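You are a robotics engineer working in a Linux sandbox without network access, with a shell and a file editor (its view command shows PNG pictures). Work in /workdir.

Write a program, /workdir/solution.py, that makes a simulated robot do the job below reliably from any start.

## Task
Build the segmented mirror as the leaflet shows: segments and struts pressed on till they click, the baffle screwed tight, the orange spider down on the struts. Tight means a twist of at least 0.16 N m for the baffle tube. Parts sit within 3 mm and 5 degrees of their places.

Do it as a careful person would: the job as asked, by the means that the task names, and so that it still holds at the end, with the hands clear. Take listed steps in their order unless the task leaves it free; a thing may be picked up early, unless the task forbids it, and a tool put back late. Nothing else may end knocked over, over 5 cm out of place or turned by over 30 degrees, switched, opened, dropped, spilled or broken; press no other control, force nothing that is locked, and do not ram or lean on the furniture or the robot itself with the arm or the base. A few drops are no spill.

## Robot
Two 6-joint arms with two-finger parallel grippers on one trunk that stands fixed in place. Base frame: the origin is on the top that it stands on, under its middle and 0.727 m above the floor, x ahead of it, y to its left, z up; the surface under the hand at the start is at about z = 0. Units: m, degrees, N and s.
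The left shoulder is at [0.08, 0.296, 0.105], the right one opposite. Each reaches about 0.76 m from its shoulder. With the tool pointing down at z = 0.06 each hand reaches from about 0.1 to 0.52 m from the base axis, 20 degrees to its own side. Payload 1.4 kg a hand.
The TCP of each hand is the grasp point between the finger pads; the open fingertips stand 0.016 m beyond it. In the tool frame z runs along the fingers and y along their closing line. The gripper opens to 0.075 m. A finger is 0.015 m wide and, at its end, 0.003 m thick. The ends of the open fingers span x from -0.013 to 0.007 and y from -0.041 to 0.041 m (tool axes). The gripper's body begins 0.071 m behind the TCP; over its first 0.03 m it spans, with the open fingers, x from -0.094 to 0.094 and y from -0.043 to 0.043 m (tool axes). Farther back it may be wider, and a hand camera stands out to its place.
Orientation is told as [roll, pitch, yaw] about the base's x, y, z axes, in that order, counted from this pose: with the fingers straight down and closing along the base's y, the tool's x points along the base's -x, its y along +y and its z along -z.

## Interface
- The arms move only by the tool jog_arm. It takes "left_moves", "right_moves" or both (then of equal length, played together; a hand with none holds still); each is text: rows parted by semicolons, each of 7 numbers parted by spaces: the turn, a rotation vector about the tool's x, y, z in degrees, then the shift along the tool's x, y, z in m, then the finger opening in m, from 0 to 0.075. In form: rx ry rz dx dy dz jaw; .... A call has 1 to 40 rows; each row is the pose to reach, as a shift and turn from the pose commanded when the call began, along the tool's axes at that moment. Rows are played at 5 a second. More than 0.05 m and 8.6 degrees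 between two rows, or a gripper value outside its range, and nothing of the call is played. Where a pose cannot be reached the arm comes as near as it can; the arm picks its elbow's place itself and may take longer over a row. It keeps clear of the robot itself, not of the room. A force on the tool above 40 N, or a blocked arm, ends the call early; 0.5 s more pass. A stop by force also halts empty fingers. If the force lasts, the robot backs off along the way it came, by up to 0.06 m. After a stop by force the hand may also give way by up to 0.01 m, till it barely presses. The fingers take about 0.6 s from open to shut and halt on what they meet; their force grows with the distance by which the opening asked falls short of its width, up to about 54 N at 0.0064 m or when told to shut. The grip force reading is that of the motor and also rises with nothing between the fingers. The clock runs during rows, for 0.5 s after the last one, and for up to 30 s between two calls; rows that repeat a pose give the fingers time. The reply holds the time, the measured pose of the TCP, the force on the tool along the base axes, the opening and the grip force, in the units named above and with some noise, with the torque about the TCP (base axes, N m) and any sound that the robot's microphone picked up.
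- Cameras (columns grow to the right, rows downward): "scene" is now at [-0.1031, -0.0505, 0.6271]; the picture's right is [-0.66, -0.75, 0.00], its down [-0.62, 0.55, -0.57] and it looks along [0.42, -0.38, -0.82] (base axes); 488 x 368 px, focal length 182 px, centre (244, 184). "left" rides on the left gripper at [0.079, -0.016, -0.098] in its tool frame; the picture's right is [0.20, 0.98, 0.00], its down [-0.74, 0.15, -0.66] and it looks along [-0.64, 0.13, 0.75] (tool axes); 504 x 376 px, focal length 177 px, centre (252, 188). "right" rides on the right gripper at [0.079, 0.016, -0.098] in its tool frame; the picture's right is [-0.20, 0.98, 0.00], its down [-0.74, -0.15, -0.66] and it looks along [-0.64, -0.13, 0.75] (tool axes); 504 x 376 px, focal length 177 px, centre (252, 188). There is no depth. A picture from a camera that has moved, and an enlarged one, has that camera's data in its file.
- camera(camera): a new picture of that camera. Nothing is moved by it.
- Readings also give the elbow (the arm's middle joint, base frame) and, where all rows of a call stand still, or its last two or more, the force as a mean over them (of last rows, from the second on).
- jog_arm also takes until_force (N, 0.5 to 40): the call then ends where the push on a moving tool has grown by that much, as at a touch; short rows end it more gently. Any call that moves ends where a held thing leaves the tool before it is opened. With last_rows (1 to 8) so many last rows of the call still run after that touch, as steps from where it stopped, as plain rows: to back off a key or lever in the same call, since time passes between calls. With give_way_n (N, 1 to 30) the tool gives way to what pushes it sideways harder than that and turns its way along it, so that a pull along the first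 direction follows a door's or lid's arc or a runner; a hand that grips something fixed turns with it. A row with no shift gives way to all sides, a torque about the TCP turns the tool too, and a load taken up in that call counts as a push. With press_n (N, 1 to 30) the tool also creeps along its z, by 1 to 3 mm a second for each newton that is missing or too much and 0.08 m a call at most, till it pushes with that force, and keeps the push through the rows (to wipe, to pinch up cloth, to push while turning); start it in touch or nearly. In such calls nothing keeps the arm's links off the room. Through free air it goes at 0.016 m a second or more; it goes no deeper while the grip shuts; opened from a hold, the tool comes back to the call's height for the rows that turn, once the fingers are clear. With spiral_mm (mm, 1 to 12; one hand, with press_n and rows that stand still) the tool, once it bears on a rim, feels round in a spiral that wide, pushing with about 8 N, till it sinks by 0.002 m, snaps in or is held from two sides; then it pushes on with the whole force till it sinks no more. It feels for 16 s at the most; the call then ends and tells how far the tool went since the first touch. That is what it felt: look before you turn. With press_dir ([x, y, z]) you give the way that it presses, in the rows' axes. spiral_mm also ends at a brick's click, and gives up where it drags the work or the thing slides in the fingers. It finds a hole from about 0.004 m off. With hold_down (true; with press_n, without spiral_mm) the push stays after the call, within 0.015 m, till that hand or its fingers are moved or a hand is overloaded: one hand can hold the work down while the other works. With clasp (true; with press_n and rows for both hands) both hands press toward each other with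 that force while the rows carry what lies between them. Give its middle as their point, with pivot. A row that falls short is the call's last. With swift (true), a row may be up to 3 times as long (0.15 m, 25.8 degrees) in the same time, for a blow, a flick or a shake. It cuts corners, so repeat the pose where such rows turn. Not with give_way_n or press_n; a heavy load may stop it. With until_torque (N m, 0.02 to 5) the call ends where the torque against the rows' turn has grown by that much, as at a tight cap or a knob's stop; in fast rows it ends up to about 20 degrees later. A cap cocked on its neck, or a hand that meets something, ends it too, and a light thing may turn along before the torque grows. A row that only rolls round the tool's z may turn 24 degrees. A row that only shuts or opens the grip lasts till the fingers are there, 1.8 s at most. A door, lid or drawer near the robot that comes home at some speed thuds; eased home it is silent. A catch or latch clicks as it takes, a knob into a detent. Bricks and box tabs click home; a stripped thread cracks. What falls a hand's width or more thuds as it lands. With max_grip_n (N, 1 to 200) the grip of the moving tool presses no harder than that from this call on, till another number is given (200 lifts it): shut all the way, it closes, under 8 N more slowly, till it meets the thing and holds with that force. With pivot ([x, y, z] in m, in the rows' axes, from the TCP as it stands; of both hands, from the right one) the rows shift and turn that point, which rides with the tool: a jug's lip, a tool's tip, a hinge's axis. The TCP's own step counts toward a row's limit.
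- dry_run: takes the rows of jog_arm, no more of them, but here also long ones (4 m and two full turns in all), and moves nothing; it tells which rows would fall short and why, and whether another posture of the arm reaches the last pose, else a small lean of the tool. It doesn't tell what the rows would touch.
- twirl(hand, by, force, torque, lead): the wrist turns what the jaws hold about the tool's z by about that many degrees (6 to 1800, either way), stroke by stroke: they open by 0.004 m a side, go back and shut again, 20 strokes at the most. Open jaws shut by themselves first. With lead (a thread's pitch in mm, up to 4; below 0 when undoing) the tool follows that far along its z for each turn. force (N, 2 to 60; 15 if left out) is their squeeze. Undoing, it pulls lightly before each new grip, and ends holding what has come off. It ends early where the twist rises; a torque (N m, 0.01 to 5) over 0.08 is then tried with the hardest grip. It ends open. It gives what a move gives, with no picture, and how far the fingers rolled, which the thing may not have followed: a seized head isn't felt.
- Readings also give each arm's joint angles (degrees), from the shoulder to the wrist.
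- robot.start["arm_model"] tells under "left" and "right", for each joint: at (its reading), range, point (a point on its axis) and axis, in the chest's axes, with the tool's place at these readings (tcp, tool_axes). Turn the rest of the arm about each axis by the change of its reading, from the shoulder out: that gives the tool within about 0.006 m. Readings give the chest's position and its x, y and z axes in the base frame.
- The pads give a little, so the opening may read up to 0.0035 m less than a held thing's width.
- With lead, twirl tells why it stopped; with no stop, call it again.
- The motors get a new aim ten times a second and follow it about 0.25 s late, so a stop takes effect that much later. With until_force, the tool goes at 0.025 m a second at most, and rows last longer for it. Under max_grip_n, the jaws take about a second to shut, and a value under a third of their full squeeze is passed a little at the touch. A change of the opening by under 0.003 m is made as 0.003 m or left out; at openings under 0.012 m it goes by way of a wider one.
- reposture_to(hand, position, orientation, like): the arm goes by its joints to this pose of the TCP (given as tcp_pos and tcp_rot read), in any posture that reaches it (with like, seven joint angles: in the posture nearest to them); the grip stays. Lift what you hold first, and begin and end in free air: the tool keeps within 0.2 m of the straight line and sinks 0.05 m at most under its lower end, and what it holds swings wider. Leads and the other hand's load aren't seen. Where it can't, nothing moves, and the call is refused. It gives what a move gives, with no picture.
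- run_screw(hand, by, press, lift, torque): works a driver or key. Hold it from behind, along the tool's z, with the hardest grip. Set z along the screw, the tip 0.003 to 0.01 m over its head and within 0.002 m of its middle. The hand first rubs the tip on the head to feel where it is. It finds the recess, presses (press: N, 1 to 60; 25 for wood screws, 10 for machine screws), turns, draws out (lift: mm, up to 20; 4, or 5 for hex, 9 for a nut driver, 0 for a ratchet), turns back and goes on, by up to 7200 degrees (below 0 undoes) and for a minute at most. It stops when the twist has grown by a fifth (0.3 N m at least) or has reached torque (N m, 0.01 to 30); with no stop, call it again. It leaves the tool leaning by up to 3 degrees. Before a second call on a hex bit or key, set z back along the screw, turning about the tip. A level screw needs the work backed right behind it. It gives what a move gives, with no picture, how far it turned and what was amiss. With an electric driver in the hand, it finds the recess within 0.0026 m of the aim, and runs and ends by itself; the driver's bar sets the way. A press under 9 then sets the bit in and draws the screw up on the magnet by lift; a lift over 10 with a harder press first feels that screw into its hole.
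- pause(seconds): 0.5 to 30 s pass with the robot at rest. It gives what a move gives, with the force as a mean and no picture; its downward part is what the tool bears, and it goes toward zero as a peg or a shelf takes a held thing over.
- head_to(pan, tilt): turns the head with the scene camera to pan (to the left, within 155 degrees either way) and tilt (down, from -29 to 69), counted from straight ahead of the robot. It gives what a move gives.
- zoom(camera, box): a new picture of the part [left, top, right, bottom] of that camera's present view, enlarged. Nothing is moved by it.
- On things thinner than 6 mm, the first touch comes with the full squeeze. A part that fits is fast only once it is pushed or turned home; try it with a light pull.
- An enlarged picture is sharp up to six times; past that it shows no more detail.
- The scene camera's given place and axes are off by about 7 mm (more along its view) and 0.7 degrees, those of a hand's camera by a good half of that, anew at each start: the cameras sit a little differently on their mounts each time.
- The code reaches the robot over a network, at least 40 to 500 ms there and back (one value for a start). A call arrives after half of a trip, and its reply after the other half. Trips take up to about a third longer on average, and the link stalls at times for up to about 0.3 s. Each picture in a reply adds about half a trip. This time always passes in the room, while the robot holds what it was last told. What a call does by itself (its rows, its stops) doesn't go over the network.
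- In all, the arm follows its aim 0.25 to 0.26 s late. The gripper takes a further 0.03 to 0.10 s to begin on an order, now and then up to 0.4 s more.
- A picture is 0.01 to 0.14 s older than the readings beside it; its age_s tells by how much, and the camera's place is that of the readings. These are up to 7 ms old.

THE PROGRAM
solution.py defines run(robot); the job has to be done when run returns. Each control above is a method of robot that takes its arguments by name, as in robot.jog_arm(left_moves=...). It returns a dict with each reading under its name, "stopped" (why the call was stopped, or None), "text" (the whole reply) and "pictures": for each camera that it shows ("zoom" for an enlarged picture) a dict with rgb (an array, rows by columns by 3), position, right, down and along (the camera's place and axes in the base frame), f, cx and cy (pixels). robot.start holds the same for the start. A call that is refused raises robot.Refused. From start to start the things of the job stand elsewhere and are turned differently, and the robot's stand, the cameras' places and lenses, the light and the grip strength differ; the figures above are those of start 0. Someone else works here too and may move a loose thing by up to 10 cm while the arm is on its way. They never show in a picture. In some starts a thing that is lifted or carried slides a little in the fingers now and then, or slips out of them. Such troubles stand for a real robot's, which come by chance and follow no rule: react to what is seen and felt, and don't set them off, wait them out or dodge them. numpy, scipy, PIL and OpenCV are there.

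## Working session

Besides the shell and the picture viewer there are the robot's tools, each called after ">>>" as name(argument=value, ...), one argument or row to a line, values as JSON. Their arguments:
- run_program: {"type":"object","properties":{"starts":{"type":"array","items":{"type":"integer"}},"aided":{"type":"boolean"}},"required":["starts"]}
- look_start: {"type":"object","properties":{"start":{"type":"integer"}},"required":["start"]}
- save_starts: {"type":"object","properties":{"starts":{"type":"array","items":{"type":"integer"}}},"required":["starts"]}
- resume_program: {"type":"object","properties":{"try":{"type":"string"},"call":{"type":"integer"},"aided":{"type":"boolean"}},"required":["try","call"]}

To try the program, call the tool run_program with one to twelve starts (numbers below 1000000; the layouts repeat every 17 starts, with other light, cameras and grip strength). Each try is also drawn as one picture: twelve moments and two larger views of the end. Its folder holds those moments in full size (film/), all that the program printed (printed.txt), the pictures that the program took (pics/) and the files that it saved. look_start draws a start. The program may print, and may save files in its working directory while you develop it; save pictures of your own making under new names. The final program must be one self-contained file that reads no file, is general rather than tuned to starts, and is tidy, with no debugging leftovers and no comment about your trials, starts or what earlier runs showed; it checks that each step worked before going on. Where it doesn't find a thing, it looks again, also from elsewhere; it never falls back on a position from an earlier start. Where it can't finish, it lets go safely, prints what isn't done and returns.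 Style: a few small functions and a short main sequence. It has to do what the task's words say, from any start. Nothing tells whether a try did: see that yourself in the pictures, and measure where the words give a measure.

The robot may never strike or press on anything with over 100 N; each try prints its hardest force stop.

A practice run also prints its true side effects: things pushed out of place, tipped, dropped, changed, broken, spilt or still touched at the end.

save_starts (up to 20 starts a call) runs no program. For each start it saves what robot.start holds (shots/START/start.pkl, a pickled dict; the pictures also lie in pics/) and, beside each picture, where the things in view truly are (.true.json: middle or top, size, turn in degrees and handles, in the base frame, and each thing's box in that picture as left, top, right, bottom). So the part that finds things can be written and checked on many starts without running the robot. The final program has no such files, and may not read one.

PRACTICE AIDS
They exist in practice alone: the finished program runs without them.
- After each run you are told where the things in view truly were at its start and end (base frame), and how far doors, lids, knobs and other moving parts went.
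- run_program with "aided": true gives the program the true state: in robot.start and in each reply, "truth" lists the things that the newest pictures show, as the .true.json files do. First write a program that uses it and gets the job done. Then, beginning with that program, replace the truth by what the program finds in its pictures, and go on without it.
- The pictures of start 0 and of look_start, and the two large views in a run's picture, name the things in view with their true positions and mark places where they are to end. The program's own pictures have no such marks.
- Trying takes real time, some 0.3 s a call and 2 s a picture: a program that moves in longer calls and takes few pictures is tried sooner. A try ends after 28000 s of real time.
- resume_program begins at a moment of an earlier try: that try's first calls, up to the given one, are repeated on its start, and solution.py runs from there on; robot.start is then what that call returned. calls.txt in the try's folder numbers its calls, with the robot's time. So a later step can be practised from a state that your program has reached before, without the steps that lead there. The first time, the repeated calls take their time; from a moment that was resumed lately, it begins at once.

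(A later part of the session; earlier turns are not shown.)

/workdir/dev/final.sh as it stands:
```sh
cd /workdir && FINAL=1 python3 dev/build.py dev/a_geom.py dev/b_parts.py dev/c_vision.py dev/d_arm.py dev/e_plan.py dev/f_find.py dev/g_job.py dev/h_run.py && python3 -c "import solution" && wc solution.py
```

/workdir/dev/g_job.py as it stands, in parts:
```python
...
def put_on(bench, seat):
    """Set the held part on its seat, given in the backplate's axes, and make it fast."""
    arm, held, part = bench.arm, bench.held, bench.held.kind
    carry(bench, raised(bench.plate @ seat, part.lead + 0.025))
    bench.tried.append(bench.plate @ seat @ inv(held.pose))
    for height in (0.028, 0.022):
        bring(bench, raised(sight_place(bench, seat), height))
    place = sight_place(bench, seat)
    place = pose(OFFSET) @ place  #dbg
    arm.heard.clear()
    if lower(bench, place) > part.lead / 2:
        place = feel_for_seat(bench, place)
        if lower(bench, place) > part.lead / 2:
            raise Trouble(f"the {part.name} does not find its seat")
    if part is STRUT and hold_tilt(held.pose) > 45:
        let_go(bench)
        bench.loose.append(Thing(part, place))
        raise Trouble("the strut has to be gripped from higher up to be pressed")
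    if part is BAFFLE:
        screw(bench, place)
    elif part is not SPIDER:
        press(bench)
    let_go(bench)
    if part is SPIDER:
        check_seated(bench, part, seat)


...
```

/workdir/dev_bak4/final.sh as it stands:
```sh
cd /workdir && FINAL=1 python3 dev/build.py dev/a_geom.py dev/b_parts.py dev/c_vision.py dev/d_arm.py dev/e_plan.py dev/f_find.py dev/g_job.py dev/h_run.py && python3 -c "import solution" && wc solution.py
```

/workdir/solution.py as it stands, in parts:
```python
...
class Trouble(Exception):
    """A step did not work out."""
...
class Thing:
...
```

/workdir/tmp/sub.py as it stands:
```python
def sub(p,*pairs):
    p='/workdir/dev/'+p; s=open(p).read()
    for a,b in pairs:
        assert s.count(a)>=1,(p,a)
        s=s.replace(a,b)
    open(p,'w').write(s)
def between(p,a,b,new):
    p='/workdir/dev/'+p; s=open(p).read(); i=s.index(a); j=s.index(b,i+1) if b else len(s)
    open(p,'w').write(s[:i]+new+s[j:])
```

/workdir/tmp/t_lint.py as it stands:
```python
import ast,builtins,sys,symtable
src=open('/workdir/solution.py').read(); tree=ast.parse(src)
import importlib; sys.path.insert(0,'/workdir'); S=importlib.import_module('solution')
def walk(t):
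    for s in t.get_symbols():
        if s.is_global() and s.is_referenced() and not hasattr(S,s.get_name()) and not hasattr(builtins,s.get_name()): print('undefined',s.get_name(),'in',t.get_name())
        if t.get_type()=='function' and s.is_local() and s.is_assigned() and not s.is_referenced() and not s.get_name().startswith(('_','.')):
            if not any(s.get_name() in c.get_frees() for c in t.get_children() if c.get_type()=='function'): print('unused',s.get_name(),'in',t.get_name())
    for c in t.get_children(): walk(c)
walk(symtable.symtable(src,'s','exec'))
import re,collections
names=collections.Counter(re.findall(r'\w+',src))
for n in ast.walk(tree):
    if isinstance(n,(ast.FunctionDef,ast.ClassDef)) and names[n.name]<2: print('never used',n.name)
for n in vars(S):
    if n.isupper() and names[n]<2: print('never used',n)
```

```bash
cd /workdir && grep -v "fallen\|      plate" $(ls -d runs/* | tail -1)/log.txt | cut -c1-150 | head -90
```

```text
   . 1152.0 tool [257.5 365.5 168.1] [  0.09  -9.43 -47.77] F [ 0.3 -1.5 -0.1] w 0.0217 0.0 ['taken']
resumed off by [ 0.3 -0.2 -0.1] [-0.02  0.02 -0.04]
  choose strut [307.5 395.7   9.4] [179.72  87.25  55.25] tilt 55 score -0.54
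    locate [ 2.3  1.  -0.1] [-0.12 -2.75 -0.01] 0.92 111.99999998838635 0.69
    ends 2.3833654 0.62875545
    locate [-0.9 -1.5 -0.1] [-0.36  0.   -0.  ] 0.97 119.99999997922038 0.65
    ends 2.1269505 1.0755813
    held 1 [-0.1 -0.6  0.1] [ 0.23  0.   -0.19] 0.76 19.42745504201076 [15, 15, 13, 12] 
    held 1 [-0.4 -0.2  0.5] [-0.18 -0.    0.3 ] 0.79 17.667410863235624 [14, 14, 13, 11] 
    held 0 [-0.   0.   0.4] [-0.12  0.    0.16] 0.79 16.89842136583957 [13, 13, 11, 9] 
    held 0 [ 0.1 -0.1 -0.4] [-0.11  0.    0.18] 0.76 16.525303026891496 [12, 12, 11, 10] 
      lower [-0.1  1.6 21.1] lag 0.7 [-2.  -1.   0.4]
      lower [ 0.1  1.  19.9] lag 1.6 [-1.  -1.4  2.3]
      lower [-0.3 -0.1 17. ] lag 0.7 [ 1.3 -0.9  0.4]
      lower [-0.   0.4 16.6] lag 2.3 [-1.7  0.3  6.3]
      lower [ 2.7  1.  16.6] lag 4.1 [-1.3 -0.7  6.6]
      lower [ 3.2  0.8 16.3] lag 5.7 [-0.6 -0.8  6.5]
   . 1227.8 tool [286.2 200.7 108.4] [ -7.42 -59.79  23.34] F [-3.2  0.   9.3] w 0.0106 50.9 ['the left tool went since the first touch: [-0.0005, 0.0
      spiral [ 7.5 -3.4 -2.1] [-4.27 -4.48  2.17] ['chest position: [-0.0, 0.0, 0.105]', 'chest axes: [[1.0, 0.0, 0.0001], [0.0, 1.0, 0.0001], [-0.000
      lower [ 0.5  0.2 -2.5] lag 1.6 [-3.3 -1.1 13.7]
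      lower [ 1.3  0.5 -2.5] lag 3.4 [-3.7 -0.3 14.4]
      lower [ 2.1  0.7 -2.8] lag 5.0 [-5.9 -1.1 17.2]
the strut has to be gripped from higher up to be pressed; trying again
  choose strut [307.8 201.3  30.4] [-0.47  0.25 30.34] tilt 20 score -1.7
    locate [ 1.7 -2.9 -7.8] [ 0.49 -0.21 -4.96] 0.86 77.99999999239749 0.67
    locate [-4.7  2.2  6.6] [ 0.    0.   -1.44] 0.92 98.99999998642727 0.73
    held 3 [ 1.5  0.1 -0.6] [ 0.1   3.81 -0.03] 0.79 20.86598031595383 [9, 9, 6, 13] SLID
    held 0 [-0.1 -0.   0.1] [ 0.07  0.   -0.03] 0.83 17.310302559575327 [14, 14, 13, 11] 
    held 1 [ 0.1  0.1 -0. ] [ 0.1   0.   -0.04] 0.84 18.449079997520673 [15, 15, 14, 11] 
    held 1 [ 0. -0.  0.] [-0.01  0.01  0.01] 0.79 18.296586561062416 [14, 14, 13, 12] 
      lower [ 0.5 -0.4 20.9] lag 1.4 [-0.2  0.5  1.6]
      lower [-0.3  0.2 18. ] lag 0.5 [ 2.1 -0.9  1.4]
      lower [-0.4 -0.5 16.1] lag 0.6 [1.7 0.1 1.7]
      lower [ 0.2  0.2 13.6] lag 0.1 [ 2.  -1.1  2.1]
      lower [ 0.2  0.2 12.1] lag 0.6 [1.4 0.1 2.1]
      lower [ 0.5  0.2 10.1] lag 0.6 [ 1.  -0.5  2.2]
      lower [ 0.5 -0.1  7.7] lag 0.2 [ 0.8 -0.8  2.2]
      lower [ 0.  -0.5  5.7] lag 0.2 [2.8 1.2 2.1]
      lower [ 0.3 -0.2  3.6] lag 0.1 [ 2.5 -0.8  2.4]
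      lower [0.5 0.4 2.7] lag 1.2 [2.5 0.1 6.2]
      lower [0.4 0.4 2.2] lag 2.7 [ 0.8  0.5 11.3]
      lower [ 0.2 -0.4  1.9] lag 4.3 [-0.7  2.2 14.9]
      lower [ 0.2 -0.3  1.5] lag 5.9 [-1.7  2.7 17.3]
      press [-2.6  1.5 19.4] []
      press [-3.7 -0.1 20. ] []
      press [-3.3  0.7 19.1] []
      press [-1.9  1.2 21.2] []
   . 1293.2 tool [297.6 201.8 109.2] [  0.26 -25.07 -30.06] F [-2.3  1.7 21.3] w 0.0105 51.5 ['heard: snap']
      press [-2.3  1.7 21.3] ['snap']
```

```bash
cd /workdir && cat > tmp/p_h2.py <<'EOF'
from sub import sub
sub('g_job.py',("bench.loose.append(Thing(part, place))\n        raise Trouble(\"the strut has","bench.loose.append(Thing(part, bench.plate @ seat))\n        raise Trouble(\"the strut has"))
EOF
cd tmp && python3 p_h2.py && cd .. && sh dev/final.sh && awk 'length>120' solution.py | wc -l && python3 tmp/t_lint.py | tr '\n' ';' && grep -n "#dev\|#dbg\|open(\|import os\|pickle\|truth\|OFFSET" solution.py; diff tmp/final_v2.py solution.py; cp solution.py tmp/final_v3.py
```

```text
 1582  9691 76914 solution.py
0
undefined a in top;undefined x in top;undefined cup in top;undefined y in top;undefined z in top;undefined solid in top;undefined socket in top;undefined ball in top;undefined at in top;undefined peg in top;unused hop in between;unused angles in lathe;unused thick in finger_level;unused pieces in hand_solids;unused marks in follow;unused cube in solids;unused joints in clearance;unused hop in route;unused yaws in search;unused rises in sight_backplate;unused axis in sight_backplate;unused guesses in hints;unused shifts in hints;unused tip in holds;unused attitudes in free_spot;287c287
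<         self.camera, self.bodies = camera, list(bodies)
---
>         self.camera, self.bodies, self.stress = camera, list(bodies), (1, 1)
300a301,304
>     def weights(self, out):
>         """How much outline points count: stress tells it for those that face along the rows and the columns."""
>         return out ** 2 @ self.stress
> 
429c433
<         slopes, gaps, scales, expected = [], [], [], 0
---
>         slopes, gaps, scales, weights, expected = [], [], [], [], 0
440,441c444,446
<             expected += len(points)
<         slope, gap, scale = np.vstack(slopes), np.concatenate(gaps), np.concatenate(scales)
---
>             weights.append(view.weights(out)[found])
>             expected += view.weights(out).sum()
>         slope, gap, scale, worth = map(np.concatenate, (slopes, gaps, scales, weights))
444c449
<             weight = 1.5 / (1 + ((gap - slope @ step) / scale) ** 2)
---
>             weight = 1.5 * worth / (1 + ((gap - slope @ step) / scale) ** 2)
447c452
<     count = int((abs(gap - slope @ step) < 1.2).sum())
---
>     count = worth @ (abs(gap - slope @ step) < 1.2)
457c462
<     return (np.tanh(drop / 0.3) * view.inside(pixels)).sum(0), len(points)
---
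>     return view.weights(out) @ (np.tanh(drop / 0.3) * view.inside(pixels)), view.weights(out).sum()
868c873
<     """Fit a part that may lie anyhow."""
---
>     """Fit a part that may lie anyhow; a round one that lies nearly level is taken to be quite so."""
869a875
>     solids = placed(inv(middle), part.solids)
871c877,880
<     found = fit(views, guess @ middle, placed(inv(middle), part.solids), spread, 0.006 * doubt)
---
>     found = fit(views, guess @ middle, solids, spread, 0.006 * doubt)
>     if part.turns == ROUND and abs(found.pose[2, 2]) < 0.09:
>         level = upright(found.pose[:3, 3], bearing(found.pose[:3, 2])) @ pose(turn=(0, 90 * DEG, 0))
>         found = fit(views, level, solids, spread * (1, 1, 1, 1, 0, 0), 0.006 * doubt)
1221a1231,1232
>     view = copy.copy(view)
>     view.stress = (0.15 if held.kind is STRUT else 1, 1)    # only its ends tell a strut's swing from a slide
1231c1242,1243
<         options.append((odds * strength(found) / (1 + (aside @ (found.pose - pads)[:3, 3] / 0.008) ** 2), found))
---
>         shift = (found.pose - pads)[:3, 3]
>         options.append((odds * strength(found) / (1 + (aside @ shift / 0.008) ** 2 + (shift[2] / 0.02) ** 2), found))
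1272c1284,1289
<         if not arm.shift(backed(thing.pose @ hold, distance), **warily):
---
>         goal = backed(thing.pose @ hold, distance)
>         if arm.shift(goal, **warily):
>             arm.settle(goal, within=0.001)
>         elif warily and steps_apart(arm.tool, goal, 0.007, 6) < 1:
>             arm.shift(raised(arm.tool, 0.0015))
>         else:
1275d1291
<         arm.settle(backed(thing.pose @ hold, distance), within=0.001)
1467c1483
<     for height in (part.lead + 0.012, part.lead + 0.004):
---
>     for height in (0.028, 0.022):
1474a1491,1494
>     if part is STRUT and hold_tilt(held.pose) > 45:
>         let_go(bench)
>         bench.loose.append(Thing(part, bench.plate @ seat))
>         raise Trouble("the strut has to be gripped from higher up to be pressed")
```

>>> run_program(
  starts=[506,507,508,509,510,511],
)

```text
start 506: the program ran to its end; ended at 801 s after 539 calls; force stops 0; side effects: none; picture: runs/060_start506/film.png
truly, at the start (base frame, m): secondary mirror spider middle [0.125, 0.107, 0.014], turned -146.0 degrees; mirror segment middle [0.404, -0.147, 0.008], turned 112.0 degrees; mirror segment middle [0.445, -0.331, 0.008], turned -172.0 degrees; mirror segment middle [0.505, -0.454, 0.008], turned 151.0 degrees; mirror segment middle [0.572, -0.285, 0.008], turned 106.0 degrees; mirror segment middle [0.34, -0.446, 0.008], turned 128.0 degrees; baffle tube middle [0.244, -0.133, 0.028], turned 146.0 degrees; carbon strut middle [0.194, -0.166, 0.069], turned 135.0 degrees; carbon strut middle [0.159, -0.131, 0.069], turned 135.0 degrees; carbon strut middle [0.124, -0.095, 0.069], turned 135.0 degrees; leaflet middle [0.229, -0.562, 0.133], turned 134.0 degrees
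truly, at the end (base frame, m): secondary mirror spider middle [0.281, -0.327, 0.159], turned 135.0 degrees; mirror segment middle [0.31, -0.261, 0.04], turned -165.0 degrees; mirror segment middle [0.26, -0.274, 0.04], turned 75.0 degrees; mirror segment middle [0.284, -0.361, 0.04], turned -166.0 degrees; mirror segment middle [0.247, -0.325, 0.04], turned 75.0 degrees; mirror segment middle [0.347, -0.298, 0.04], turned 135.0 degrees; mirror segment middle [0.334, -0.348, 0.04], turned -165.0 degrees; baffle tube middle [0.297, -0.311, 0.056], turned 70.0 degrees; carbon strut middle [0.274, -0.224, 0.094], turned 120.0 degrees; carbon strut middle [0.233, -0.375, 0.094], turned 75.0 degrees; carbon strut middle [0.384, -0.334, 0.094], turned 59.0 degrees; computer board middle [-0.051, 0.164, 0.02], turned 130.0 degrees; battery board middle [-0.131, 0.244, 0.022], turned 139.0 degrees; leaflet middle [0.229, -0.562, 0.133], turned 134.0 degrees
The mirror is built.

start 507: the program ran to its end; ended at 959 s after 624 calls; force stops 0; side effects: none; picture: runs/060_start507/film.png
truly, at the start (base frame, m): secondary mirror spider middle [0.524, -0.612, 0.014], turned 149.0 degrees; mirror segment middle [0.333, -0.407, 0.008], turned 105.0 degrees; mirror segment middle [0.395, -0.477, 0.008], turned 177.0 degrees; mirror segment middle [0.191, -0.242, 0.008], turned 25.0 degrees; mirror segment middle [0.235, -0.143, 0.008], turned 49.0 degrees; mirror segment middle [0.358, 0.076, 0.008], turned -87.0 degrees; mirror segment middle [0.24, -0.36, 0.008], turned 155.0 degrees; baffle tube middle [0.704, -0.386, 0.028], turned -161.0 degrees; carbon strut middle [0.513, -0.4, 0.069], turned -45.0 degrees; carbon strut middle [0.548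, -0.435, 0.069], turned -45.0 degrees; carbon strut middle [0.583, -0.47, 0.069], turned -45.0 degrees; leaflet middle [0.574, -0.103, 0.133], turned -37.0 degrees
truly, at the end (base frame, m): secondary mirror spider middle [0.417, -0.276, 0.159], turned -165.0 degrees; mirror segment middle [0.373, -0.218, 0.04], turned -165.0 degrees; mirror segment middle [0.447, -0.291, 0.04], turned -165.0 degrees; mirror segment middle [0.36, -0.268, 0.04], turned -45.0 degrees; mirror segment middle [0.46, -0.241, 0.04], turned 75.0 degrees; mirror segment middle [0.397, -0.305, 0.04], turned -105.0 degrees; mirror segment middle [0.424, -0.204, 0.04], turned 135.0 degrees; baffle tube middle [0.41, -0.255, 0.056], turned -135.0 degrees; carbon strut middle [0.474, -0.191, 0.094], turned -15.0 degrees; carbon strut middle [0.323, -0.231, 0.094], turned -15.0 degrees; carbon strut middle [0.433, -0.342, 0.094], turned -26.0 degrees; coil shield middle [-0.113, 0.156, 0.01], turned -45.0 degrees; valve core middle [-0.17, 0.226, 0.046], turned -45.0 degrees
the strut has turned in the fingers; trying again
the strut does not find its seat; trying again
the strut has turned in the fingers; trying again
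the backplate cannot be made out; trying again
The mirror is built.

start 508: the program ran to its end; ended at 763 s after 493 calls; force stops 0; side effects: none; picture: runs/060_start508/film.png
truly, at the start (base frame, m): secondary mirror spider middle [0.562, -0.651, 0.014], turned -179.0 degrees; mirror segment middle [0.152, -0.172, 0.008], turned 149.0 degrees; mirror segment middle [0.251, -0.06, 0.008], turned -154.0 degrees; mirror segment middle [0.092, -0.091, 0.008], turned -3.0 degrees; mirror segment middle [0.274, -0.28, 0.008], turned 46.0 degrees; mirror segment middle [0.362, -0.135, 0.008], turned -41.0 degrees; mirror segment middle [0.137, 0.002, 0.008], turned -78.0 degrees; baffle tube middle [0.385, -0.375, 0.028], turned -155.0 degrees; carbon strut middle [0.513, -0.4, 0.069], turned -45.0 degrees; carbon strut middle [0.548, -0.435, 0.069], turned -45.0 degrees; carbon strut middle [0.583, -0.47, 0.069], turned -45.0 degrees; leaflet middle [0.51, -0.033, 0.133], turned -47.0 degrees; coil shield middle [-0.113, 0.156, 0.01], turned -45.0 degrees
truly, at the end (base frame, m): secondary mirror spider middle [0.416, -0.276, 0.159], turned -165.0 degrees; mirror segment middle [0.373, -0.218, 0.04], turned -165.0 degrees; mirror segment middle [0.447, -0.291, 0.04], turned 135.0 degrees; mirror segment middle [0.424, -0.204, 0.04], turned -45.0 degrees; mirror segment middle [0.397, -0.305, 0.04], turned 15.0 degrees; mirror segment middle [0.36, -0.268, 0.04], turned 135.0 degrees; mirror segment middle [0.46, -0.241, 0.04], turned -105.0 degrees; baffle tube middle [0.41, -0.255, 0.056], turned -135.0 degrees; carbon strut middle [0.474, -0.191, 0.094], turned -1.0 degrees; carbon strut middle [0.323, -0.231, 0.094],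 turned 0.0 degrees; carbon strut middle [0.433, -0.341, 0.094], turned -30.0 degrees; coil shield middle [-0.113, 0.156, 0.01], turned -45.0 degrees; leaflet middle [0.51, -0.033, 0.133], turned -47.0 degrees; valve core middle [-0.17, 0.226, 0.046], turned -45.0 degrees
the mirror segment has turned in the fingers; trying again
The mirror is built.

start 509: the program ran to its end; ended at 818 s after 587 calls; force stops 0; side effects: none; picture: runs/060_start509/film.png
truly, at the start (base frame, m): secondary mirror spider middle [0.618, -0.625, 0.014], turned 81.0 degrees; mirror segment middle [0.376, -0.415, 0.008], turned -8.0 degrees; mirror segment middle [0.318, -0.064, 0.008], turned 23.0 degrees; mirror segment middle [0.25, -0.171, 0.008], turned -63.0 degrees; mirror segment middle [0.259, 0.02, 0.008], turned -104.0 degrees; mirror segment middle [0.204, -0.319, 0.008], turned 156.0 degrees; mirror segment middle [0.105, -0.1, 0.008], turned -158.0 degrees; baffle tube middle [0.395, -0.517, 0.028], turned -86.0 degrees; carbon strut middle [0.513, -0.4, 0.069], turned -45.0 degrees; carbon strut middle [0.548, -0.435, 0.069], turned -45.0 degrees; carbon strut middle [0.583, -0.47, 0.069], turned -45.0 degrees
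truly, at the end (base frame, m): secondary mirror spider middle [0.416, -0.276, 0.159], turned -165.0 degrees; mirror segment middle [0.373, -0.218, 0.04], turned 75.0 degrees; mirror segment middle [0.46, -0.241, 0.04], turned 15.0 degrees; mirror segment middle [0.447, -0.291, 0.04], turned -105.0 degrees; mirror segment middle [0.424, -0.204, 0.04], turned -165.0 degrees; mirror segment middle [0.397, -0.305, 0.04], turned -165.0 degrees; mirror segment middle [0.36, -0.268, 0.04], turned 74.0 degrees; baffle tube middle [0.41, -0.255, 0.056], turned -55.0 degrees; carbon strut middle [0.474, -0.191, 0.094], turned 0.0 degrees; carbon strut middle [0.323, -0.231, 0.094], turned -15.0 degrees; carbon strut middle [0.433, -0.342, 0.094], turned -33.0 degrees; coil shield middle [-0.113, 0.156, 0.01], turned -45.0 degrees; valve core middle [-0.17, 0.226, 0.046], turned -45.0 degrees
The mirror is built.

start 510: the program ran to its end; ended at 810 s after 585 calls; force stops 0; side effects: none; picture: runs/060_start510/film.png
truly, at the start (base frame, m): secondary mirror spider middle [0.473, -0.652, 0.014], turned 180.0 degrees; mirror segment middle [-0.014, -0.18, 0.008], turned 178.0 degrees; mirror segment middle [0.122, -0.182, 0.008], turned 161.0 degrees; mirror segment middle [0.349, -0.119, 0.008], turned 1.0 degrees; mirror segment middle [0.269, -0.387, 0.008], turned 45.0 degrees; mirror segment middle [0.22, -0.319, 0.008], turned -142.0 degrees; mirror segment middle [0.159, -0.047, 0.008], turned 178.0 degrees; baffle tube middle [0.682, -0.499, 0.028], turned -168.0 degrees; carbon strut middle [0.583, -0.47, 0.069], turned -45.0 degrees; leaflet middle [0.633, -0.156, 0.133], turned -51.0 degrees
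truly, at the end (base frame, m): secondary mirror spider middle [0.416, -0.277, 0.159], turned -165.0 degrees; mirror segment middle [0.36, -0.268, 0.04], turned 15.0 degrees; mirror segment middle [0.397, -0.305, 0.04], turned 135.0 degrees; mirror segment middle [0.424, -0.204, 0.04], turned -105.0 degrees; mirror segment middle [0.46, -0.241, 0.04], turned 135.0 degrees; mirror segment middle [0.373, -0.218, 0.04], turned -105.0 degrees; mirror segment middle [0.447, -0.291, 0.04], turned 75.0 degrees; baffle tube middle [0.41, -0.255, 0.056], turned -77.0 degrees; carbon strut middle [0.474, -0.191, 0.094], turned 0.0 degrees; carbon strut middle [0.323, -0.231, 0.094], turned -15.0 degrees; carbon strut middle [0.433, -0.341, 0.094], turned -30.0 degrees; coil shield middle [-0.113, 0.156, 0.01], turned -45.0 degrees; valve core middle [-0.17, 0.226, 0.046], turned -45.0 degrees
The mirror is built.

start 511: the program ran to its end; ended at 732 s after 518 calls; force stops 0; side effects: none; picture: runs/060_start511/film.png
truly, at the start (base frame, m): secondary mirror spider middle [0.429, -0.556, 0.014], turned 114.0 degrees; mirror segment middle [0.282, -0.052, 0.008], turned -124.0 degrees; mirror segment middle [0.219, 0.014, 0.008], turned -151.0 degrees; mirror segment middle [0.2, -0.321, 0.008], turned 29.0 degrees; mirror segment middle [0.149, -0.048, 0.008], turned 2.0 degrees; mirror segment middle [-0.042, -0.1, 0.008], turned -137.0 degrees; mirror segment middle [0.139, -0.179, 0.008], turned -74.0 degrees; baffle tube middle [0.279, -0.395, 0.028], turned 179.0 degrees; carbon strut middle [0.442, -0.329, 0.069], turned -45.0 degrees; carbon strut middle [0.477, -0.364, 0.069], turned -45.0 degrees; carbon strut middle [0.513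, -0.4, 0.069], turned -45.0 degrees; leaflet middle [0.542, -0.062, 0.133], turned -53.0 degrees
truly, at the end (base frame, m): secondary mirror spider middle [0.346, -0.205, 0.159], turned -165.0 degrees; mirror segment middle [0.353, -0.134, 0.04], turned 135.0 degrees; mirror segment middle [0.376, -0.221, 0.04], turned -165.0 degrees; mirror segment middle [0.289, -0.197, 0.04], turned 135.0 degrees; mirror segment middle [0.39, -0.17, 0.04], turned -46.0 degrees; mirror segment middle [0.326, -0.234, 0.04], turned 135.0 degrees; mirror segment middle [0.303, -0.147, 0.04], turned -45.0 degrees; baffle tube middle [0.339, -0.184, 0.056], turned -146.0 degrees; carbon strut middle [0.403, -0.12, 0.094], turned 16.0 degrees; carbon strut middle [0.252, -0.161, 0.094], turned 15.0 degrees; carbon strut middle [0.363, -0.271, 0.094], turned -29.0 degrees; coil shield middle [-0.184, 0.226, 0.01], turned -45.0 degrees
The mirror is built.
```

```bash
cd /workdir; cmp solution.py tmp/final_v3.py && echo same; wc solution.py; ls
```

```text
same
 1582  9691 76914 solution.py
dev
dev_bak1
dev_bak2
dev_bak3
dev_bak4
pics
runs
shots
solution.py
start0
tmp
```

>>> run_program(
  starts=[512,513,514,515,516,517],
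)

```text
start 512: the program ran to its end; ended at 1366 s after 820 calls; force stops 0; side effects: none; picture: runs/061_start512/film.png
truly, at the start (base frame, m): secondary mirror spider middle [0.492, -0.609, 0.014], turned -174.0 degrees; mirror segment middle [0.169, 0.064, 0.008], turned -65.0 degrees; mirror segment middle [0.32, -0.135, 0.008], turned 53.0 degrees; mirror segment middle [0.319, -0.392, 0.008], turned 100.0 degrees; mirror segment middle [0.264, -0.047, 0.008], turned -121.0 degrees; mirror segment middle [0.163, -0.184, 0.008], turned 53.0 degrees; mirror segment middle [0.071, -0.12, 0.008], turned 94.0 degrees; baffle tube middle [0.382, -0.45, 0.028], turned 160.0 degrees; carbon strut middle [0.513, -0.4, 0.069], turned -45.0 degrees; carbon strut middle [0.548, -0.435, 0.069], turned -45.0 degrees; carbon strut middle [0.583, -0.47, 0.069], turned -45.0 degrees
truly, at the end (base frame, m): mirror segment middle [0.447, -0.291, 0.04], turned -105.0 degrees; mirror segment middle [0.36, -0.268, 0.04], turned 15.0 degrees; mirror segment middle [0.424, -0.204, 0.04], turned 135.0 degrees; mirror segment middle [0.46, -0.241, 0.04], turned -105.0 degrees; mirror segment middle [0.245, -0.172, 0.008], turned -64.0 degrees; mirror segment middle [0.373, -0.218, 0.04], turned 75.0 degrees; coil shield middle [-0.113, 0.156, 0.01], turned -45.0 degrees; valve core middle [-0.17, 0.226, 0.046], turned -45.0 degrees
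the mirror segment is not in the fingers; trying again
the arm was stopped on its way; trying again
the mirror segment lies the other way round; trying again
the hand was stopped on its way to the mirror segment; trying again
the hand was stopped on its way to the mirror segment; trying again
Stopped: the mirror segment could not be put on. Not done: mirror segment, baffle tube, strut, strut, strut, spider

start 513: the program ran to its end; ended at 940 s after 543 calls; force stops 0; side effects: none; picture: runs/061_start513/film.png
truly, at the start (base frame, m): secondary mirror spider middle [0.191, -0.715, 0.014], turned -8.0 degrees; mirror segment middle [0.167, -0.164, 0.008], turned 172.0 degrees; mirror segment middle [0.295, -0.195, 0.008], turned 156.0 degrees; mirror segment middle [0.159, -0.063, 0.008], turned -59.0 degrees; mirror segment middle [0.253, -0.041, 0.008], turned -63.0 degrees; mirror segment middle [0.064, -0.11, 0.008], turned -33.0 degrees; mirror segment middle [0.223, 0.055, 0.008], turned -10.0 degrees; baffle tube middle [0.35, -0.524, 0.028], turned 15.0 degrees; carbon strut middle [0.23, -0.495, 0.069], turned -90.0 degrees; carbon strut middle [0.23, -0.545, 0.069], turned -90.0 degrees; carbon strut middle [0.23, -0.595, 0.069], turned -90.0 degrees; leaflet middle [0.5, -0.387, 0.133], turned -88.0 degrees; coil shield middle [0.18, 0.34, 0.01], turned -90.0 degrees
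truly, at the end (base frame, m): secondary mirror spider middle [0.249, -0.3, 0.159], turned 30.0 degrees; mirror segment middle [0.305, -0.346, 0.04], turned 150.0 degrees; mirror segment middle [0.215, -0.346, 0.04], turned 30.0 degrees; mirror segment middle [0.215, -0.294, 0.04], turned -90.0 degrees; mirror segment middle [0.305, -0.294, 0.04], turned -30.0 degrees; mirror segment middle [0.26, -0.268, 0.04], turned -90.0 degrees; mirror segment middle [0.26, -0.372, 0.04], turned -150.0 degrees; baffle tube middle [0.26, -0.32, 0.056], turned 88.0 degrees; carbon strut middle [0.35, -0.32, 0.094], turned -75.0 degrees; carbon strut middle [0.215, -0.242, 0.094], turned -44.0 degrees; carbon strut middle [0.215, -0.398, 0.094], turned -60.0 degrees; coil shield middle [0.18, 0.34, 0.01], turned -90.0 degrees; valve core middle [0.19, 0.43, 0.046], turned -90.0 degrees; leaflet middle [0.5, -0.387, 0.133], turned -88.0 degrees
The mirror is built.

start 514: the program ran to its end; ended at 766 s after 547 calls; force stops 0; side effects: none; picture: runs/061_start514/film.png
truly, at the start (base frame, m): secondary mirror spider middle [0.469, -0.613, 0.014], turned -38.0 degrees; mirror segment middle [0.317, -0.38, 0.008], turned -120.0 degrees; mirror segment middle [0.363, -0.484, 0.008], turned 139.0 degrees; mirror segment middle [0.249, -0.102, 0.008], turned -60.0 degrees; mirror segment middle [0.285, -0.187, 0.008], turned 173.0 degrees; mirror segment middle [0.254, 0.029, 0.008], turned -49.0 degrees; mirror segment middle [0.148, -0.04, 0.008], turned -127.0 degrees; baffle tube middle [0.168, -0.178, 0.028], turned -80.0 degrees; carbon strut middle [0.513, -0.4, 0.069], turned -45.0 degrees; carbon strut middle [0.548, -0.435, 0.069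], turned -45.0 degrees; carbon strut middle [0.583, -0.47, 0.069], turned -45.0 degrees; leaflet middle [0.54, -0.069, 0.133], turned -50.0 degrees
truly, at the end (base frame, m): secondary mirror spider middle [0.426, -0.239, 0.159], turned -45.0 degrees; mirror segment middle [0.447, -0.291, 0.04], turned -104.0 degrees; mirror segment middle [0.36, -0.268, 0.04], turned -165.0 degrees; mirror segment middle [0.46, -0.241, 0.04], turned -45.0 degrees; mirror segment middle [0.397, -0.305, 0.04], turned -165.0 degrees; mirror segment middle [0.373, -0.218, 0.04], turned -105.0 degrees; mirror segment middle [0.424, -0.204, 0.04], turned 135.0 degrees; baffle tube middle [0.41, -0.255, 0.056], turned -93.0 degrees; carbon strut middle [0.474, -0.191, 0.094], turned 0.0 degrees; carbon strut middle [0.323, -0.231, 0.094], turned -14.0 degrees; carbon strut middle [0.433, -0.341, 0.094], turned -30.0 degrees; coil shield middle [-0.113, 0.156, 0.01], turned -45.0 degrees; valve core middle [-0.17, 0.226, 0.046], turned -45.0 degrees; leaflet middle [0.54, -0.069, 0.133], turned -50.0 degrees
The mirror is built.

start 515: the program ran to its end; ended at 833 s after 599 calls; force stops 0; side effects: none; picture: runs/061_start515/film.png
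truly, at the start (base frame, m): secondary mirror spider middle [0.596, 0.358, 0.014], turned 98.0 degrees; mirror segment middle [0.103, 0.162, 0.008], turned -139.0 degrees; mirror segment middle [0.425, 0.162, 0.008], turned -42.0 degrees; mirror segment middle [0.298, -0.048, 0.008], turned 104.0 degrees; mirror segment middle [0.23, 0.198, 0.008], turned 28.0 degrees; mirror segment middle [0.34, 0.103, 0.008], turned -43.0 degrees; mirror segment middle [0.258, 0.045, 0.008], turned 154.0 degrees; baffle tube middle [0.392, 0.516, 0.028], turned -89.0 degrees; carbon strut middle [0.47, 0.442, 0.069], turned 45.0 degrees; carbon strut middle [0.506, 0.477, 0.069], turned 45.0 degrees; carbon strut middle [0.541, 0.513, 0.069], turned 45.0 degrees; leaflet middle [0.224, 0.578, 0.133], turned 48.0 degrees
truly, at the end (base frame, m): secondary mirror spider middle [0.31, 0.355, 0.159], turned 45.0 degrees; mirror segment middle [0.375, 0.326, 0.04], turned -15.0 degrees; mirror segment middle [0.312, 0.39, 0.04], turned -15.0 degrees; mirror segment middle [0.275, 0.353, 0.04], turned 165.0 degrees; mirror segment middle [0.339, 0.289, 0.04], turned 45.0 degrees; mirror segment middle [0.288, 0.303, 0.04], turned -75.0 degrees; mirror segment middle [0.362, 0.376, 0.04], turned -135.0 degrees; baffle tube middle [0.325, 0.339, 0.056], turned -151.0 degrees; carbon strut middle [0.262, 0.403, 0.094], turned 45.0 degrees; carbon strut middle [0.302, 0.252, 0.094], turned 0.0 degrees; carbon strut middle [0.412, 0.363, 0.094], turned 30.0 degrees; coil shield middle [-0.085, -0.184, 0.01], turned 45.0 degrees; valve core middle [-0.156, -0.24, 0.046], turned 45.0 degrees; leaflet middle [0.224, 0.578, 0.133], turned 48.0 degrees
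the hand was stopped on its way to the mirror segment; trying again
the hand was stopped on its way to the mirror segment; trying again
the hand was stopped on its way to the mirror segment; trying again
the hand was stopped on its way to the mirror segment; trying again
The mirror is built.

start 516: the program ran to its end; ended at 806 s after 543 calls; force stops 0; side effects: none; picture: runs/061_start516/film.png
truly, at the start (base frame, m): secondary mirror spider middle [0.633, -0.553, 0.014], turned 41.0 degrees; mirror segment middle [0.255, -0.384, 0.008], turned -90.0 degrees; mirror segment middle [0.081, -0.098, 0.008], turned 27.0 degrees; mirror segment middle [0.291, -0.112, 0.008], turned 118.0 degrees; mirror segment middle [0.184, -0.033, 0.008], turned 49.0 degrees; mirror segment middle [0.234, -0.246, 0.008], turned 8.0 degrees; mirror segment middle [0.261, 0.066, 0.008], turned -41.0 degrees; baffle tube middle [0.396, -0.368, 0.028], turned -77.0 degrees; carbon strut middle [0.477, -0.364, 0.069], turned -45.0 degrees; carbon strut middle [0.513, -0.4, 0.069], turned -45.0 degrees; carbon strut middle [0.548, -0.435, 0.069], turned -45.0 degrees; leaflet middle [0.527, -0.07, 0.133], turned -45.0 degrees
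truly, at the end (base frame, m): secondary mirror spider middle [0.353, -0.213, 0.159], turned 75.0 degrees; mirror segment middle [0.388, -0.169, 0.04], turned -105.0 degrees; mirror segment middle [0.338, -0.182, 0.04], turned 15.0 degrees; mirror segment middle [0.361, -0.269, 0.04], turned 135.0 degrees; mirror segment middle [0.412, -0.256, 0.04], turned 15.0 degrees; mirror segment middle [0.325, -0.233, 0.04], turned 75.0 degrees; mirror segment middle [0.425, -0.206, 0.04], turned -45.0 degrees; baffle tube middle [0.375, -0.219, 0.056], turned -6.0 degrees; carbon strut middle [0.438, -0.156, 0.094], turned 4.0 degrees; carbon strut middle [0.288, -0.196, 0.094], turned 15.0 degrees; carbon strut middle [0.398, -0.306, 0.094], turned -29.0 degrees; coil shield middle [-0.148, 0.191, 0.01], turned -45.0 degrees; leaflet middle [0.527, -0.07, 0.133], turned -45.0 degrees
The mirror is built.

start 517: the program ran to its end; ended at 763 s after 543 calls; force stops 0; side effects: none; picture: runs/061_start517/film.png
truly, at the start (base frame, m): secondary mirror spider middle [0.666, -0.573, 0.014], turned 16.0 degrees; mirror segment middle [0.368, -0.443, 0.008], turned -139.0 degrees; mirror segment middle [0.063, -0.093, 0.008], turned 151.0 degrees; mirror segment middle [0.193, -0.192, 0.008], turned 143.0 degrees; mirror segment middle [0.245, -0.119, 0.008], turned -142.0 degrees; mirror segment middle [0.183, -0.364, 0.008], turned -115.0 degrees; mirror segment middle [0.207, -0.047, 0.008], turned 128.0 degrees; baffle tube middle [0.457, -0.469, 0.028], turned -53.0 degrees; carbon strut middle [0.513, -0.4, 0.069], turned -45.0 degrees; carbon strut middle [0.548, -0.435, 0.069], turned -45.0 degrees; carbon strut middle [0.583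, -0.47, 0.069], turned -45.0 degrees; coil shield middle [-0.113, 0.156, 0.01], turned -45.0 degrees
truly, at the end (base frame, m): secondary mirror spider middle [0.389, -0.248, 0.159], turned 75.0 degrees; mirror segment middle [0.424, -0.204, 0.04], turned -105.0 degrees; mirror segment middle [0.373, -0.218, 0.04], turned 134.0 degrees; mirror segment middle [0.36, -0.268, 0.04], turned 135.0 degrees; mirror segment middle [0.46, -0.241, 0.04], turned -165.0 degrees; mirror segment middle [0.397, -0.305, 0.04], turned -45.0 degrees; mirror segment middle [0.447, -0.291, 0.04], turned 75.0 degrees; baffle tube middle [0.41, -0.255, 0.056], turned -21.0 degrees; carbon strut middle [0.474, -0.191, 0.094], turned 0.0 degrees; carbon strut middle [0.323, -0.231, 0.094], turned -15.0 degrees; carbon strut middle [0.433, -0.341, 0.094], turned -30.0 degrees; coil shield middle [-0.113, 0.156, 0.01], turned -45.0 degrees; valve core middle [-0.17, 0.226, 0.046], turned -45.0 degrees
the arm was stopped on its way; trying again
The mirror is built.
```

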